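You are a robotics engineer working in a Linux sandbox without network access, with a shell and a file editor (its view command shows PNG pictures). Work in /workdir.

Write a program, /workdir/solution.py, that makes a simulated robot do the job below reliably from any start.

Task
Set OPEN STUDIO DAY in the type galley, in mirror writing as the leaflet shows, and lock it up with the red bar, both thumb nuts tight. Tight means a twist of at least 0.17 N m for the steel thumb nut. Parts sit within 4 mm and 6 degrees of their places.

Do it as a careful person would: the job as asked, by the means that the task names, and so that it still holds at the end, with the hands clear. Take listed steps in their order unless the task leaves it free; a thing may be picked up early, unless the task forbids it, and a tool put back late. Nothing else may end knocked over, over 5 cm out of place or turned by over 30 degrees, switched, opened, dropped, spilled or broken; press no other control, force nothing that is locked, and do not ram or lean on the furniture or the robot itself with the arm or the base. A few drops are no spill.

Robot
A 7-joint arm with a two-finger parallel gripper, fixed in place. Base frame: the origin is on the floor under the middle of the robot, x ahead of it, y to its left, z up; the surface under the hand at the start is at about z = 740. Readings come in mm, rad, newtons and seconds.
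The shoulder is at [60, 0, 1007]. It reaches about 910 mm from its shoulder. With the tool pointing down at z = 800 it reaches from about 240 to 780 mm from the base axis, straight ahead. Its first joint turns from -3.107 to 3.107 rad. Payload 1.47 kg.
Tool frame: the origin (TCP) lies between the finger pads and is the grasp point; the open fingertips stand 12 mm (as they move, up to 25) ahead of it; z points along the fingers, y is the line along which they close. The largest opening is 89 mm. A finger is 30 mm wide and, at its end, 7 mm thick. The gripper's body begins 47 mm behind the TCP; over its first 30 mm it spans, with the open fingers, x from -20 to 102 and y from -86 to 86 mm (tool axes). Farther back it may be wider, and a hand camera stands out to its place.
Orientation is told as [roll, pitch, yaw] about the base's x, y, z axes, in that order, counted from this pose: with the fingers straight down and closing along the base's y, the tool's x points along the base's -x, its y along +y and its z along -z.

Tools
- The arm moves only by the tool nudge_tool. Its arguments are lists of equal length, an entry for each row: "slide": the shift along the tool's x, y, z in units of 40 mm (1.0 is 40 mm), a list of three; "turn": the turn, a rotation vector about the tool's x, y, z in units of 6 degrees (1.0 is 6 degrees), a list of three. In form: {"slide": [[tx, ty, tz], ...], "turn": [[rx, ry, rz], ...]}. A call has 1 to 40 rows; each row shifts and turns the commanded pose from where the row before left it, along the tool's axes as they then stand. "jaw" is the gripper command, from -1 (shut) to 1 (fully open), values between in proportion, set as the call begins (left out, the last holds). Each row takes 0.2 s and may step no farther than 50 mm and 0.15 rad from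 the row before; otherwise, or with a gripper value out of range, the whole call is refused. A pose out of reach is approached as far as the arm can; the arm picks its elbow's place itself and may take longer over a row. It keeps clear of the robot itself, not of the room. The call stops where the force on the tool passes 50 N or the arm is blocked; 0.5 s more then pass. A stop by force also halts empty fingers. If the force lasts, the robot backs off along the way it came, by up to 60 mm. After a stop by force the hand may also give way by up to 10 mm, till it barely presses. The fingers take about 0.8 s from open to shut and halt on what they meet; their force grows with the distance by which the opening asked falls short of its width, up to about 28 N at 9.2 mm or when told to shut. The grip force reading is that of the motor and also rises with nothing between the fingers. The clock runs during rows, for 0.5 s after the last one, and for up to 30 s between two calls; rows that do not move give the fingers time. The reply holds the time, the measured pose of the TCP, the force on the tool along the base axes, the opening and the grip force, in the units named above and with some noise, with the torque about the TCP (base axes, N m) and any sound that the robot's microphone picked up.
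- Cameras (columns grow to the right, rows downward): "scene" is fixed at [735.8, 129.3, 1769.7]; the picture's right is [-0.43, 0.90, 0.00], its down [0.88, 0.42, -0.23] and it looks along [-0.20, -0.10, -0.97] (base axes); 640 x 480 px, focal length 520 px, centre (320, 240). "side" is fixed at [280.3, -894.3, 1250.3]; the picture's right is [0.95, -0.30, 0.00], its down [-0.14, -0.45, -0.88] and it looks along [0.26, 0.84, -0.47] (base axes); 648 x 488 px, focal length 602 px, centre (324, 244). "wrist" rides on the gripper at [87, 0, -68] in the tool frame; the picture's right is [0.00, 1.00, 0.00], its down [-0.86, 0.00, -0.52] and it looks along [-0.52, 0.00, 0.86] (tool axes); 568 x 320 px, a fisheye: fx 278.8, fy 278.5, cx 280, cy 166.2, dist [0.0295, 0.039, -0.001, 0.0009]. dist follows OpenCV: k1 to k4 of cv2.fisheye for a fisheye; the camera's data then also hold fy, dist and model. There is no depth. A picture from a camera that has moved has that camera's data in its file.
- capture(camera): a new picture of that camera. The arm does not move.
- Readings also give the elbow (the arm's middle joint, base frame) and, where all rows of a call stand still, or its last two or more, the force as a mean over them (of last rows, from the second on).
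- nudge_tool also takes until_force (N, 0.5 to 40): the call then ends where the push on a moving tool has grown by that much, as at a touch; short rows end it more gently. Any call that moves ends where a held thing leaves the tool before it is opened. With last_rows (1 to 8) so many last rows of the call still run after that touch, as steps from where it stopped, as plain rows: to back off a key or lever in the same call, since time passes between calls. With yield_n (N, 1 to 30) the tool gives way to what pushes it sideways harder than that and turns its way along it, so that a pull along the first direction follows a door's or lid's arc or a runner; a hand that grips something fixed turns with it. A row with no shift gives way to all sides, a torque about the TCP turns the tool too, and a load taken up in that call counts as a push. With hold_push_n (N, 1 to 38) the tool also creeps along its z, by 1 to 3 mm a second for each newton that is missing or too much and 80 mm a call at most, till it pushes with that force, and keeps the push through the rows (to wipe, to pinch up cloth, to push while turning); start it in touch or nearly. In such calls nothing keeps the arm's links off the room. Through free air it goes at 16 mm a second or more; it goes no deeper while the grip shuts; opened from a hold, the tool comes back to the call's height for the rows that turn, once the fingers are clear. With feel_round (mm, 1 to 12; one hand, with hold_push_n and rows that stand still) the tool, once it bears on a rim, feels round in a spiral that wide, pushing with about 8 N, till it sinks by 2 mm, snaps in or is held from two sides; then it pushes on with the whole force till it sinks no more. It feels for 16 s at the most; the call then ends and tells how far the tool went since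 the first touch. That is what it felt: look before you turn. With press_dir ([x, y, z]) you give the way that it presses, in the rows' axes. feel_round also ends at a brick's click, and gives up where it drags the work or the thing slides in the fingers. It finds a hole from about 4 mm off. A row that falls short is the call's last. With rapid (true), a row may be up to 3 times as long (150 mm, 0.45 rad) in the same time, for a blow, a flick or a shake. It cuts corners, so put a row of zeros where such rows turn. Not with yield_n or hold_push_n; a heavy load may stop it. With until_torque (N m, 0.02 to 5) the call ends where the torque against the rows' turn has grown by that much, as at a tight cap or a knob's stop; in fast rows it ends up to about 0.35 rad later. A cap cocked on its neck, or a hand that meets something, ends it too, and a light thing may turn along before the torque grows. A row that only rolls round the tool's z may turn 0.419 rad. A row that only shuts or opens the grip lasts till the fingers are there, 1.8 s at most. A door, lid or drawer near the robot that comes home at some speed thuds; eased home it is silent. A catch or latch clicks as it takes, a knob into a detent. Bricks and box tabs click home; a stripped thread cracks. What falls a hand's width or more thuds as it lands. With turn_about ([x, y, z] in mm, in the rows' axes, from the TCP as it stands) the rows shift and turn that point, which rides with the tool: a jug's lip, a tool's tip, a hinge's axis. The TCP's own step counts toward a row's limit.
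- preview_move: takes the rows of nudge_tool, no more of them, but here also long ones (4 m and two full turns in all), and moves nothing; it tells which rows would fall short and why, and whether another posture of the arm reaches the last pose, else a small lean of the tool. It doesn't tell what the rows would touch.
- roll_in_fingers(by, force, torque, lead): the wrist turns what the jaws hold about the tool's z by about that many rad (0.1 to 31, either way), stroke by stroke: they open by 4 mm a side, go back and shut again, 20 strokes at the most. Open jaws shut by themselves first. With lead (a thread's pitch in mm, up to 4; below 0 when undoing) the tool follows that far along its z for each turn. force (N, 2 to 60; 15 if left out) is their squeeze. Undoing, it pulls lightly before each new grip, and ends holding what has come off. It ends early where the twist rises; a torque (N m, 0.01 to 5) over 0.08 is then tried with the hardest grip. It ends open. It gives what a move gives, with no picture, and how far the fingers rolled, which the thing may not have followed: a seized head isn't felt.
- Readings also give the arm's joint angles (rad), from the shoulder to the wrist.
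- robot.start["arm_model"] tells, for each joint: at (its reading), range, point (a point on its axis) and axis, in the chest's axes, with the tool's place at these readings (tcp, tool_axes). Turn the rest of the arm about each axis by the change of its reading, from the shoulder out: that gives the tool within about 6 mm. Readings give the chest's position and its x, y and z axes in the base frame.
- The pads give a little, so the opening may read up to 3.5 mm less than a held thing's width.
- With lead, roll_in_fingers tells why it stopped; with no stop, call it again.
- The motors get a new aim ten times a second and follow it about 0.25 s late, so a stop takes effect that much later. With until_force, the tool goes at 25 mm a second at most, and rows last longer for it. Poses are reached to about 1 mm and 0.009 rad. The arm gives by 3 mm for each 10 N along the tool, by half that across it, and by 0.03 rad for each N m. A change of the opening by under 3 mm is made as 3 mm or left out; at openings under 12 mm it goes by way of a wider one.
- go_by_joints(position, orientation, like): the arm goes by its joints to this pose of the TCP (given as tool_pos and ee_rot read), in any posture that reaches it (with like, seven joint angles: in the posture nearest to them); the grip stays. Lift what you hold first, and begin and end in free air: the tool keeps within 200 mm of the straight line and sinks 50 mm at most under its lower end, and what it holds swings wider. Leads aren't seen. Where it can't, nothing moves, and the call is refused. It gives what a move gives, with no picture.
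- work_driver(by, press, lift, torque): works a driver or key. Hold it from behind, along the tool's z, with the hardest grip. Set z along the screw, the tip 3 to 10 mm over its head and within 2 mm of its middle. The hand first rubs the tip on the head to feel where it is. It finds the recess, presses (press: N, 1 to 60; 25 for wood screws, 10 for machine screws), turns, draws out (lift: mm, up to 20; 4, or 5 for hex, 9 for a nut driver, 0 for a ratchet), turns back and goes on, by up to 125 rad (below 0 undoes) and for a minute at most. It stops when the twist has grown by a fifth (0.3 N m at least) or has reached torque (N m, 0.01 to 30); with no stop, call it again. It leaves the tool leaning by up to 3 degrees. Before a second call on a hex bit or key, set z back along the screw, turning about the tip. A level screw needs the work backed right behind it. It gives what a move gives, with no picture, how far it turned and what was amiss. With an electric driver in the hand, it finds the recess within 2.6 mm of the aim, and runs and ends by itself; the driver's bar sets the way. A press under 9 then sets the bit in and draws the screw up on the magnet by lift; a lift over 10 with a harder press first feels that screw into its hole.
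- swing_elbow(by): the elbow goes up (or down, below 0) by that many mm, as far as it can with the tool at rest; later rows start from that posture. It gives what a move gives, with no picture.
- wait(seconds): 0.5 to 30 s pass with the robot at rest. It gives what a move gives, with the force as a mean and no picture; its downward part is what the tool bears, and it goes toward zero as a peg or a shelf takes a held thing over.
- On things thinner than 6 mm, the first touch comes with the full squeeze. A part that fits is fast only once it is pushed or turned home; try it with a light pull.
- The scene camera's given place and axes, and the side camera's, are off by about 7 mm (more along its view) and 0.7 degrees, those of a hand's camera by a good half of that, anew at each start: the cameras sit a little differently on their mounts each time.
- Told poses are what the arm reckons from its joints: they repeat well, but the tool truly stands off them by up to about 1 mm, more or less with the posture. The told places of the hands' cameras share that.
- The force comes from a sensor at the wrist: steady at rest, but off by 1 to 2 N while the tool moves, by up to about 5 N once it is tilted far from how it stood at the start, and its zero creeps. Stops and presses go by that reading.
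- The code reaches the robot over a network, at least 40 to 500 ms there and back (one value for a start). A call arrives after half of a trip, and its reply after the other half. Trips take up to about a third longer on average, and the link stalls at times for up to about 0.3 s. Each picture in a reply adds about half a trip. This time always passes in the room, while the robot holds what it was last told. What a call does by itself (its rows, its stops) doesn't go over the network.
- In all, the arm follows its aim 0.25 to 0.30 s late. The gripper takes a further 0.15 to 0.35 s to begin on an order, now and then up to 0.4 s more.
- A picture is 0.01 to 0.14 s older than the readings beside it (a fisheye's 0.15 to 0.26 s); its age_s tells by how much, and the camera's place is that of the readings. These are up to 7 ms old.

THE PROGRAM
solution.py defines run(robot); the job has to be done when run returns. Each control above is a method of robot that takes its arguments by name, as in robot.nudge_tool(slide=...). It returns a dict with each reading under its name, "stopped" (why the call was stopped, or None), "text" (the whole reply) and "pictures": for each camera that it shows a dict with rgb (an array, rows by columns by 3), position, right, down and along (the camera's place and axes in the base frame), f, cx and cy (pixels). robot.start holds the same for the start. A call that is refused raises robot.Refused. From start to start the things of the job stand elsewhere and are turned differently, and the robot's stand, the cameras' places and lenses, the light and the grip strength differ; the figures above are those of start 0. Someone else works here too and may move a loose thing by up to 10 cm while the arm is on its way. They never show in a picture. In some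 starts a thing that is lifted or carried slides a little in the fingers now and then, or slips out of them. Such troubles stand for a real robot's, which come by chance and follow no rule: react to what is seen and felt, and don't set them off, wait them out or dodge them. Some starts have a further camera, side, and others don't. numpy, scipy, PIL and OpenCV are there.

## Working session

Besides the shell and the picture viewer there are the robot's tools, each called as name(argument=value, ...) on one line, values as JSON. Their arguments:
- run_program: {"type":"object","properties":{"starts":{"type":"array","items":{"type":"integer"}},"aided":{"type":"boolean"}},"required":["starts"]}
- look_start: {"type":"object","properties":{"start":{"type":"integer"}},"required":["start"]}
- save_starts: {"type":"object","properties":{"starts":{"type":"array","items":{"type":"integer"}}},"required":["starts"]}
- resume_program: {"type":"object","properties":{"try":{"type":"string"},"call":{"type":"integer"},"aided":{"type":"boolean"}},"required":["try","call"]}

Start 0 reads:
clock: 0.0
tool_pos: [460.1, -16.5, 1072.3]
ee_rot: [0.0, 0.001, 0.002]
force: [0.0, 0.0, 0.0]
wrist_torque: [0.0, 0.0, 0.0]
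gripper_width: 88.7
grip_force: 0.0
joint angles: [1.403, -0.73, -1.014, 1.972, -0.602, 1.604, -2.637]
elbow: [75.0, -179.2, 1243.7]
chest position: [0.1, -0.0, 1007.0]
chest axes: [[1.0, 0.0004, 0.0], [-0.0004, 1.0, 0.0], [0.0, 0.0, 1.0]]
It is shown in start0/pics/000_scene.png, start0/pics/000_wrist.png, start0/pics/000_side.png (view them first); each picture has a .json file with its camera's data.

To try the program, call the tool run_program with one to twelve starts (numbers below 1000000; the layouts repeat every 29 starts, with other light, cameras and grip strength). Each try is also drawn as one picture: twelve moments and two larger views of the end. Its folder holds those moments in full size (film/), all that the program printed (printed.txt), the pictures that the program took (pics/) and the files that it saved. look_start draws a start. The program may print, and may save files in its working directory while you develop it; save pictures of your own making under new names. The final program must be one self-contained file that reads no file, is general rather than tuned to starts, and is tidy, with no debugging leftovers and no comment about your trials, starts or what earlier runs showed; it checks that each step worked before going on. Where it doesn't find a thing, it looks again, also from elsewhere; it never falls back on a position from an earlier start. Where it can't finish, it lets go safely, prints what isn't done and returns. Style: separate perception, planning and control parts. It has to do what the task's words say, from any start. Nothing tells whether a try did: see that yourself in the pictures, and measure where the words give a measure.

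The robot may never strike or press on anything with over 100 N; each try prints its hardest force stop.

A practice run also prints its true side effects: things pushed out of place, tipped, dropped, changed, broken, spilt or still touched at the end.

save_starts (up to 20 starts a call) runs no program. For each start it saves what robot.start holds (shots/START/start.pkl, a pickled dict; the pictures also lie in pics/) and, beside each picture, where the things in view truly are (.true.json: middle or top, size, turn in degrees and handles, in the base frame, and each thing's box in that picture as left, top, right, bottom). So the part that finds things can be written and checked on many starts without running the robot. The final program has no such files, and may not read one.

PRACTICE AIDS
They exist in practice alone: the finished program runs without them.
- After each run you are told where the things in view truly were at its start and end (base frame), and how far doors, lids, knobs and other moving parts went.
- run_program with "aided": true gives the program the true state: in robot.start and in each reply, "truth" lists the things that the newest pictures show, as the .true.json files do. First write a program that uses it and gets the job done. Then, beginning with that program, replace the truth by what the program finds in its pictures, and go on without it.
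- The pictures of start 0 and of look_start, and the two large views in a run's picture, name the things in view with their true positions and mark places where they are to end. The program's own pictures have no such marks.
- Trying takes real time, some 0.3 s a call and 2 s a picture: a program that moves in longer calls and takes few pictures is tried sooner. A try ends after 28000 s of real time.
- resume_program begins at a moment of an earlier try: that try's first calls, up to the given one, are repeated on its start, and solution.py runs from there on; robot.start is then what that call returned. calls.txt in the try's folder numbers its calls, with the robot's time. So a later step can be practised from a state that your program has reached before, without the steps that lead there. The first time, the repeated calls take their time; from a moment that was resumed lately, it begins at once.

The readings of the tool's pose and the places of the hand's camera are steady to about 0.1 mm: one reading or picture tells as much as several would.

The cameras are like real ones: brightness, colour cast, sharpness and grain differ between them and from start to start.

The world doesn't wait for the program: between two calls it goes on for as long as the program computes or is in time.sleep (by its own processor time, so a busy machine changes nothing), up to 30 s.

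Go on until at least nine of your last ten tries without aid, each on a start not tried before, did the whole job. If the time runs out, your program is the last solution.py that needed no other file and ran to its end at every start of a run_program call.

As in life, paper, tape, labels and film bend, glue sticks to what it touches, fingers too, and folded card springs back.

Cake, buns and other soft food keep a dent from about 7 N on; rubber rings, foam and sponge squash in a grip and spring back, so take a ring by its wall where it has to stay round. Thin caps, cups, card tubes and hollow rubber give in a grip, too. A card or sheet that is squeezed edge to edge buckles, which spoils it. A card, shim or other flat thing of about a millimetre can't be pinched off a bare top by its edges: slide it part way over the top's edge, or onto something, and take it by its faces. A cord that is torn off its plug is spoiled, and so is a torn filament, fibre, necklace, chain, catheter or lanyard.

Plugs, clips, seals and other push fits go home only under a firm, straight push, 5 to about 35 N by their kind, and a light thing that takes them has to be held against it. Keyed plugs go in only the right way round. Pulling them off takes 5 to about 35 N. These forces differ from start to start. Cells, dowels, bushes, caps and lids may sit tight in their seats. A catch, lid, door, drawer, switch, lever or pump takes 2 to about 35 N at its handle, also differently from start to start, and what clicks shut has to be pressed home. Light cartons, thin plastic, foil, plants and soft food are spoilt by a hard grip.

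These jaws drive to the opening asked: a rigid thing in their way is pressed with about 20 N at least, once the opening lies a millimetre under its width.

```bash
cd /workdir; ls -laR . | head -50; for f in start0/pics/*.json; do echo $f; cat $f; echo; done; nproc; free -g; python3 -V; pip list 2>/dev/null
```

```text
.:
total 16
drwxr-xr-x  4 agent agent 4096 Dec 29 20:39 .
drwxr-xr-x 22 root  root  4096 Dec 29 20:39 ..
drwxr-xr-x  2 agent agent 4096 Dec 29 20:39 pics
drwxr-xr-x  3 agent agent 4096 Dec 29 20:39 start0

./pics:
total 8
drwxr-xr-x 2 agent agent 4096 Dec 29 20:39 .
drwxr-xr-x 4 agent agent 4096 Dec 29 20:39 ..

./start0:
total 12
drwxr-xr-x 3 agent agent 4096 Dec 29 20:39 .
drwxr-xr-x 4 agent agent 4096 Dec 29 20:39 ..
drwxr-xr-x 2 agent agent 4096 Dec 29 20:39 pics

./start0/pics:
total 1196
drwxr-xr-x 2 agent agent   4096 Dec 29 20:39 .
drwxr-xr-x 3 agent agent   4096 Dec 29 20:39 ..
-rw-r--r-- 1 agent agent    195 Jan  1  1970 000_scene.json
-rw-r--r-- 1 agent agent 445511 Jan  1  1970 000_scene.png
-rw-r--r-- 1 agent agent    197 Jan  1  1970 000_side.json
-rw-r--r-- 1 agent agent 511002 Jan  1  1970 000_side.png
-rw-r--r-- 1 agent agent    269 Jan  1  1970 000_wrist.json
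-rw-r--r-- 1 agent agent 243317 Jan  1  1970 000_wrist.png
start0/pics/000_scene.json
{"position": [735.8, 129.3, 1769.7], "right": [-0.4344, 0.9007, 0.0], "down": [0.8771, 0.423, -0.2275], "along": [-0.2049, -0.0988, -0.9738], "f": 520.3, "cx": 320.0, "cy": 240.0, "age_s": 0.053}
start0/pics/000_side.json
{"position": [280.3, -894.3, 1250.3], "right": [0.9546, -0.2979, 0.0], "down": [-0.1402, -0.4491, -0.8824], "along": [0.2629, 0.8423, -0.4705], "f": 602.1, "cx": 324.0, "cy": 244.0, "age_s": 0.052}
start0/pics/000_wrist.json
{"position": [372.2, -17.2, 1139.7], "right": [0.0005, 1.0, -0.0002], "down": [0.8562, -0.0003, 0.5168], "along": [0.5168, -0.0005, -0.8562], "f": 278.8, "cx": 280.0, "cy": 166.2, "fy": 278.5, "dist": [0.0295, 0.039, -0.001, 0.0009], "model": "fisheye", "age_s": 0.196}
2
               total        used        free      shared  buff/cache   available
Mem:               3           0           3           0           0           3
Swap:              0           0           0
Python 3.13.15
```

View /workdir/start0/pics/000_scene.png

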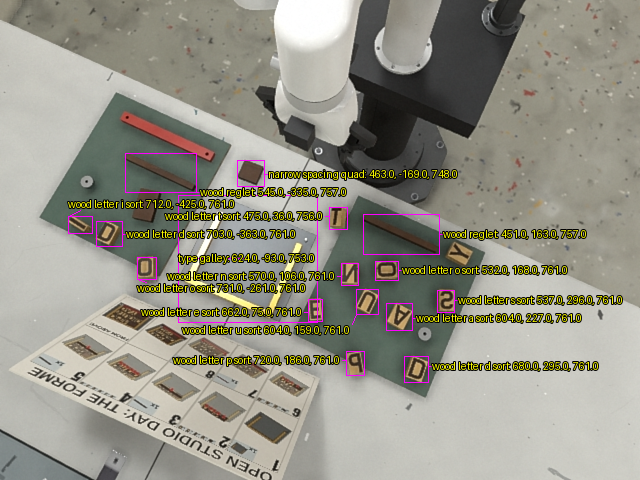

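View /workdir/start0/pics/000_wrist.png

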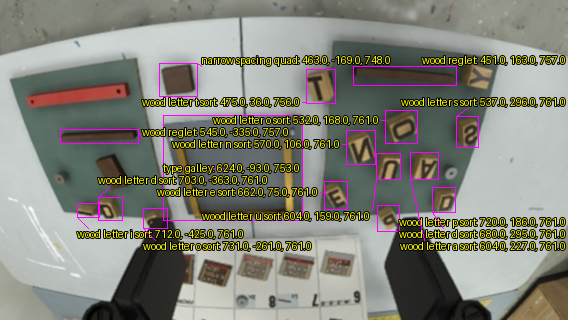

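View /workdir/start0/pics/000_side.png

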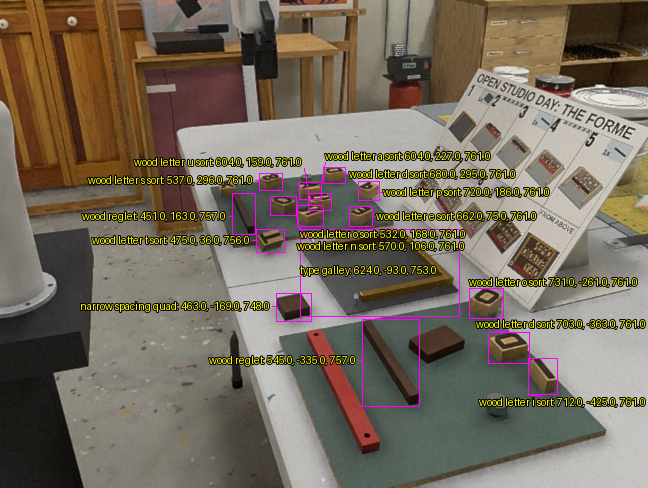

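save_starts(starts=[0,1,2,3,4,5,6,7,8,9,10,11,12,13,14,15,16,17,18,19])

```text
shots/0: start.pkl, pics/000_scene.true.json, pics/000_wrist.true.json, pics/000_side.true.json
shots/1: start.pkl, pics/000_scene.true.json, pics/000_wrist.true.json, pics/000_side.true.json
shots/2: start.pkl, pics/000_scene.true.json, pics/000_wrist.true.json, pics/000_side.true.json
shots/3: start.pkl, pics/000_scene.true.json, pics/000_wrist.true.json, pics/000_side.true.json
shots/4: start.pkl, pics/000_scene.true.json, pics/000_wrist.true.json, pics/000_side.true.json
shots/5: start.pkl, pics/000_scene.true.json, pics/000_wrist.true.json, pics/000_side.true.json
shots/6: start.pkl, pics/000_scene.true.json, pics/000_wrist.true.json, pics/000_side.true.json
shots/7: start.pkl, pics/000_scene.true.json, pics/000_wrist.true.json, pics/000_side.true.json
shots/8: start.pkl, pics/000_scene.true.json, pics/000_wrist.true.json, pics/000_side.true.json
shots/9: start.pkl, pics/000_scene.true.json, pics/000_wrist.true.json, pics/000_side.true.json
shots/10: start.pkl, pics/000_scene.true.json, pics/000_wrist.true.json, pics/000_side.true.json
shots/11: start.pkl, pics/000_scene.true.json, pics/000_wrist.true.json, pics/000_side.true.json
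shots/12: start.pkl, pics/000_scene.true.json, pics/000_wrist.true.json, pics/000_side.true.json
shots/13: start.pkl, pics/000_scene.true.json, pics/000_wrist.true.json, pics/000_side.true.json
shots/14: start.pkl, pics/000_scene.true.json, pics/000_wrist.true.json, pics/000_side.true.json
shots/15: start.pkl, pics/000_scene.true.json, pics/000_wrist.true.json, pics/000_side.true.json
shots/16: start.pkl, pics/000_scene.true.json, pics/000_wrist.true.json, pics/000_side.true.json
shots/17: start.pkl, pics/000_scene.true.json, pics/000_wrist.true.json, pics/000_side.true.json
shots/18: start.pkl, pics/000_scene.true.json, pics/000_wrist.true.json, pics/000_side.true.json
shots/19: start.pkl, pics/000_scene.true.json, pics/000_wrist.true.json, pics/000_side.true.json
```

look_start(start=1)

```text
clock: 0.0
tool_pos: [408.6, -14.1, 1089.1]
ee_rot: [-0.002, -0.002, 0.002]
force: [0.0, 0.0, 0.0]
wrist_torque: [0.0, 0.0, 0.0]
gripper_width: 88.8
grip_force: 0.1
joint angles: [-1.349, -0.831, 0.827, 2.068, 0.578, 1.688, 2.499]
elbow: [54.9, 195.8, 1231.0]
chest position: [0.1, 0.1, 1007.0]
chest axes: [[1.0, 0.0004, 0.0], [-0.0004, 1.0, 0.0], [0.0, 0.0, 1.0]]
pictures: runs/002_start1/pics/000_scene.png, runs/002_start1/pics/000_wrist.png, runs/002_start1/pics/000_side.png
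```

```bash
cd /workdir; ls -R shots/0 runs; cat shots/0/pics/000_scene.true.json; echo; python3 -c "
import pickle
d=pickle.load(open('shots/0/start.pkl','rb'))
for k,v in d.items():
    if k!='pictures': print(k, v)
for k,v in d['pictures'].items(): print(k, {a:(b if a!='rgb' else b.shape) for a,b in v.items()})
import cv2, scipy, numpy; print(cv2.__version__, scipy.__version__, numpy.__version__)
"
```

```text
runs:
002_start1

runs/002_start1:
pics

runs/002_start1/pics:
000_scene.json
000_scene.png
000_side.json
000_side.png
000_wrist.json
000_wrist.png

shots/0:
pics
start.pkl

shots/0/pics:
000_scene.json
000_scene.png
000_scene.true.json
000_side.json
000_side.png
000_side.true.json
000_wrist.json
000_wrist.png
000_wrist.true.json
{"time_s": 0.0, "things": [{"name": "type galley", "centre": [624.0, -93.0, 753.0], "size": [220.0, 189.0, 26.0], "yaw": -87.0, "tilt": 0, "foot_top_z": [740.0, 766.0], "box": [178, 195, 317, 322]}, {"name": "wood letter o sort", "centre": [532.0, 168.0, 761.0], "size": [32.0, 40.0, 23.0], "yaw": -152.0, "tilt": 0, "foot_top_z": [749.0, 772.0], "box": [375, 261, 398, 280]}, {"name": "wood letter p sort", "centre": [720.0, 186.0, 761.0], "size": [27.0, 40.0, 23.0], "yaw": 125.0, "tilt": 0, "foot_top_z": [749.0, 772.0], "box": [346, 351, 364, 375]}, {"name": "wood letter e sort", "centre": [662.0, 75.0, 761.0], "size": [24.0, 40.0, 23.0], "yaw": -60.0, "tilt": 0, "foot_top_z": [749.0, 772.0], "box": [308, 299, 322, 321]}, {"name": "wood letter n sort", "centre": [570.0, 106.0, 761.0], "size": [33.0, 40.0, 23.0], "yaw": -66.0, "tilt": 0, "foot_top_z": [749.0, 772.0], "box": [341, 263, 358, 285]}, {"name": "narrow spacing quad", "centre": [463.0, -169.0, 748.0], "size": [42.0, 40.0, 16.0], "yaw": -86.0, "tilt": 0, "foot_top_z": [740.0, 756.0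], "box": [237, 160, 264, 186]}, {"name": "wood reglet", "centre": [451.0, 163.0, 757.0], "size": [158.0, 13.0, 16.0], "yaw": -90.0, "tilt": 0, "foot_top_z": [749.0, 765.0], "box": [363, 214, 439, 254]}, {"name": "wood letter s sort", "centre": [537.0, 296.0, 761.0], "size": [28.0, 40.0, 23.0], "yaw": 113.0, "tilt": 0, "foot_top_z": [749.0, 772.0], "box": [437, 290, 454, 312]}, {"name": "wood letter t sort", "centre": [475.0, 36.0, 756.0], "size": [26.0, 40.0, 23.0], "yaw": 108.0, "tilt": 27, "foot_top_z": [740.0, 772.0], "box": [329, 207, 347, 229]}, {"name": "wood letter u sort", "centre": [604.0, 159.0, 761.0], "size": [29.0, 40.0, 23.0], "yaw": -92.0, "tilt": 0, "foot_top_z": [749.0, 772.0], "box": [356, 289, 378, 314]}, {"name": "wood letter d sort", "centre": [680.0, 295.0, 761.0], "size": [30.0, 40.0, 23.0], "yaw": -86.0, "tilt": 0, "foot_top_z": [749.0, 772.0], "box": [404, 356, 428, 382]}, {"name": "wood letter i sort", "centre": [712.0, -425.0, 761.0], "size": [14.0, 40.0, 23.0], "yaw": -6.0, "tilt": 0, "foot_top_z": [749.0, 772.0], "box": [68, 216, 92, 233]}, {"name": "wood letter o sort", "centre": [731.0, -261.0, 761.0], "size": [32.0, 40.0, 23.0], "yaw": -61.0, "tilt": 0, "foot_top_z": [749.0, 772.0], "box": [137, 257, 156, 279]}, {"name": "wood reglet", "centre": [545.0, -335.0, 757.0], "size": [158.0, 13.0, 16.0], "yaw": -90.0, "tilt": 0, "foot_top_z": [749.0, 765.0], "box": [125, 153, 196, 192]}, {"name": "wood letter d sort", "centre": [703.0, -363.0, 761.0], "size": [30.0, 40.0, 23.0], "yaw": -88.0, "tilt": 0, "foot_top_z": [749.0, 772.0], "box": [96, 221, 122, 246]}, {"name": "wood letter a sort", "centre": [604.0, 227.0, 761.0], "size": [34.0, 40.0, 23.0], "yaw": -93.0, "tilt": 0, "foot_top_z": [749.0, 772.0], "box": [386, 303, 412, 330]}]}
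stopped None
text clock: 0.0
tool_pos: [460.1, -16.5, 1072.3]
ee_rot: [0.0, 0.001, 0.002]
force: [0.0, 0.0, 0.0]
wrist_torque: [0.0, 0.0, 0.0]
gripper_width: 88.7
grip_force: 0.0
joint angles: [1.403, -0.73, -1.014, 1.972, -0.602, 1.604, -2.637]
elbow: [75.0, -179.2, 1243.7]
chest position: [0.1, -0.0, 1007.0]
chest axes: [[1.0, 0.0004, 0.0], [-0.0004, 1.0, 0.0], [0.0, 0.0, 1.0]]
clock 0.0
tool_pos [460.1, -16.5, 1072.3]
ee_rot [0.0, 0.001, 0.002]
force [0.0, 0.0, 0.0]
wrist_torque [0.0, 0.0, 0.0]
gripper_width 88.7
grip_force 0.0
joint angles [1.403, -0.73, -1.014, 1.972, -0.602, 1.604, -2.637]
elbow [75.0, -179.2, 1243.7]
chest position [0.1, -0.0, 1007.0]
chest axes [[1.0, 0.0004, 0.0], [-0.0004, 1.0, 0.0], [0.0, 0.0, 1.0]]
arm_model {'at': [1.40255, -0.72885, -1.01421, 1.9717, -0.60196, 1.60413, -2.63772], 'range': [[-3.05433, 3.05433], [-2.02458, 2.05949], [-3.05433, 3.05433], [-0.05236, 3.15905], [-3.05433, 3.05433], [-1.65806, 3.10669], [-3.05433, 3.05433]], 'point': [[60.0, 0.0, 0.0], [60.0, 0.0, 0.0], [27.3, -192.4, 218.6], [74.7, -179.5, 237.0], [393.8, -53.4, 312.2], [393.8, -53.4, 312.2], [460.3, -16.7, 215.1]], 'axis': [[0.0, 0.0, 1.0], [-0.9859, 0.1674, 0.0], [-0.1115, -0.6566, 0.7459], [-0.4148, 0.7128, 0.5655], [0.875, 0.4831, 0.0329], [-0.4833, 0.8754, -0.0005], [0.0, -0.0006, -1.0]], 'slides': [False, False, False, False, False, False, False], 'tcp': [460.3, -16.8, 65.3], 'tool_axes': [[-1.0, -0.0005, 0.0001], [-0.0005, 1.0, -0.0006], [0.0, -0.0006, -1.0]]}
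scene {'position': array([ 735.8,  129.3, 1769.7]), 'right': array([-0.4344,  0.9007,  0.    ]), 'down': array([ 0.8771,  0.423 , -0.2275]), 'along': array([-0.2049, -0.0988, -0.9738]), 'f': 520.3, 'cx': 320.0, 'cy': 240.0, 'age_s': 0.053, 'rgb': (480, 640, 3)}
wrist {'position': array([ 372.2,  -17.2, 1139.7]), 'right': array([ 5.e-04,  1.e+00, -2.e-04]), 'down': array([ 8.562e-01, -3.000e-04,  5.168e-01]), 'along': array([ 5.168e-01, -5.000e-04, -8.562e-01]), 'f': 278.8, 'cx': 280.0, 'cy': 166.2, 'fy': 278.5, 'dist': array([ 0.0295,  0.039 , -0.001 ,  0.0009]), 'model': 'fisheye', 'age_s': 0.196, 'rgb': (320, 568, 3)}
side {'position': array([ 280.3, -894.3, 1250.3]), 'right': array([ 0.9546, -0.2979,  0.    ]), 'down': array([-0.1402, -0.4491, -0.8824]), 'along': array([ 0.2629,  0.8423, -0.4705]), 'f': 602.1, 'cx': 324.0, 'cy': 244.0, 'age_s': 0.052, 'rgb': (488, 648, 3)}
4.12.0 1.16.1 2.3.5
```

View /workdir/runs/002_start1/pics/000_scene.png

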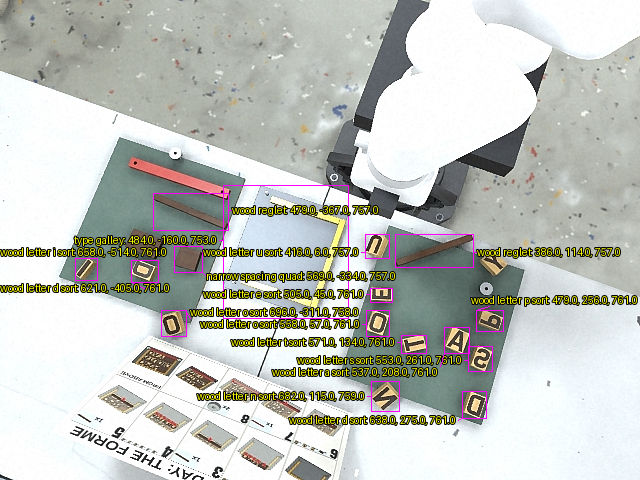

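```bash
cd /workdir; mkdir -p v; cat > mont.py <<'E'
import sys, cv2, numpy as np
def mont(files, out, cols, scale=1.0):
    ims=[cv2.imread(f) if isinstance(f,str) else f for f in files]
    ims=[cv2.resize(i,None,fx=scale,fy=scale,interpolation=cv2.INTER_CUBIC) for i in ims]
    h=max(i.shape[0] for i in ims); w=max(i.shape[1] for i in ims)
    rows=(len(ims)+cols-1)//cols
    M=np.zeros((rows*h,cols*w,3),np.uint8)
    for k,i in enumerate(ims):
        r,c=divmod(k,cols); M[r*h:r*h+i.shape[0],c*w:c*w+i.shape[1]]=i
    cv2.imwrite(out,M)
if __name__=='__main__':
    mont(sys.argv[4:],sys.argv[1],int(sys.argv[2]),float(sys.argv[3]))
E
python3 mont.py v/a.png 1 2.5 shots/0/pics/000_scene.png
python3 mont.py v/b.png 3 1 shots/{2,3,4,5,6,7,8,9,10}/pics/000_scene.png
python3 mont.py v/c.png 1 2.5 shots/0/pics/000_side.png; ls shots/*/pics/*side.png | wc -l
```

```text
20
```

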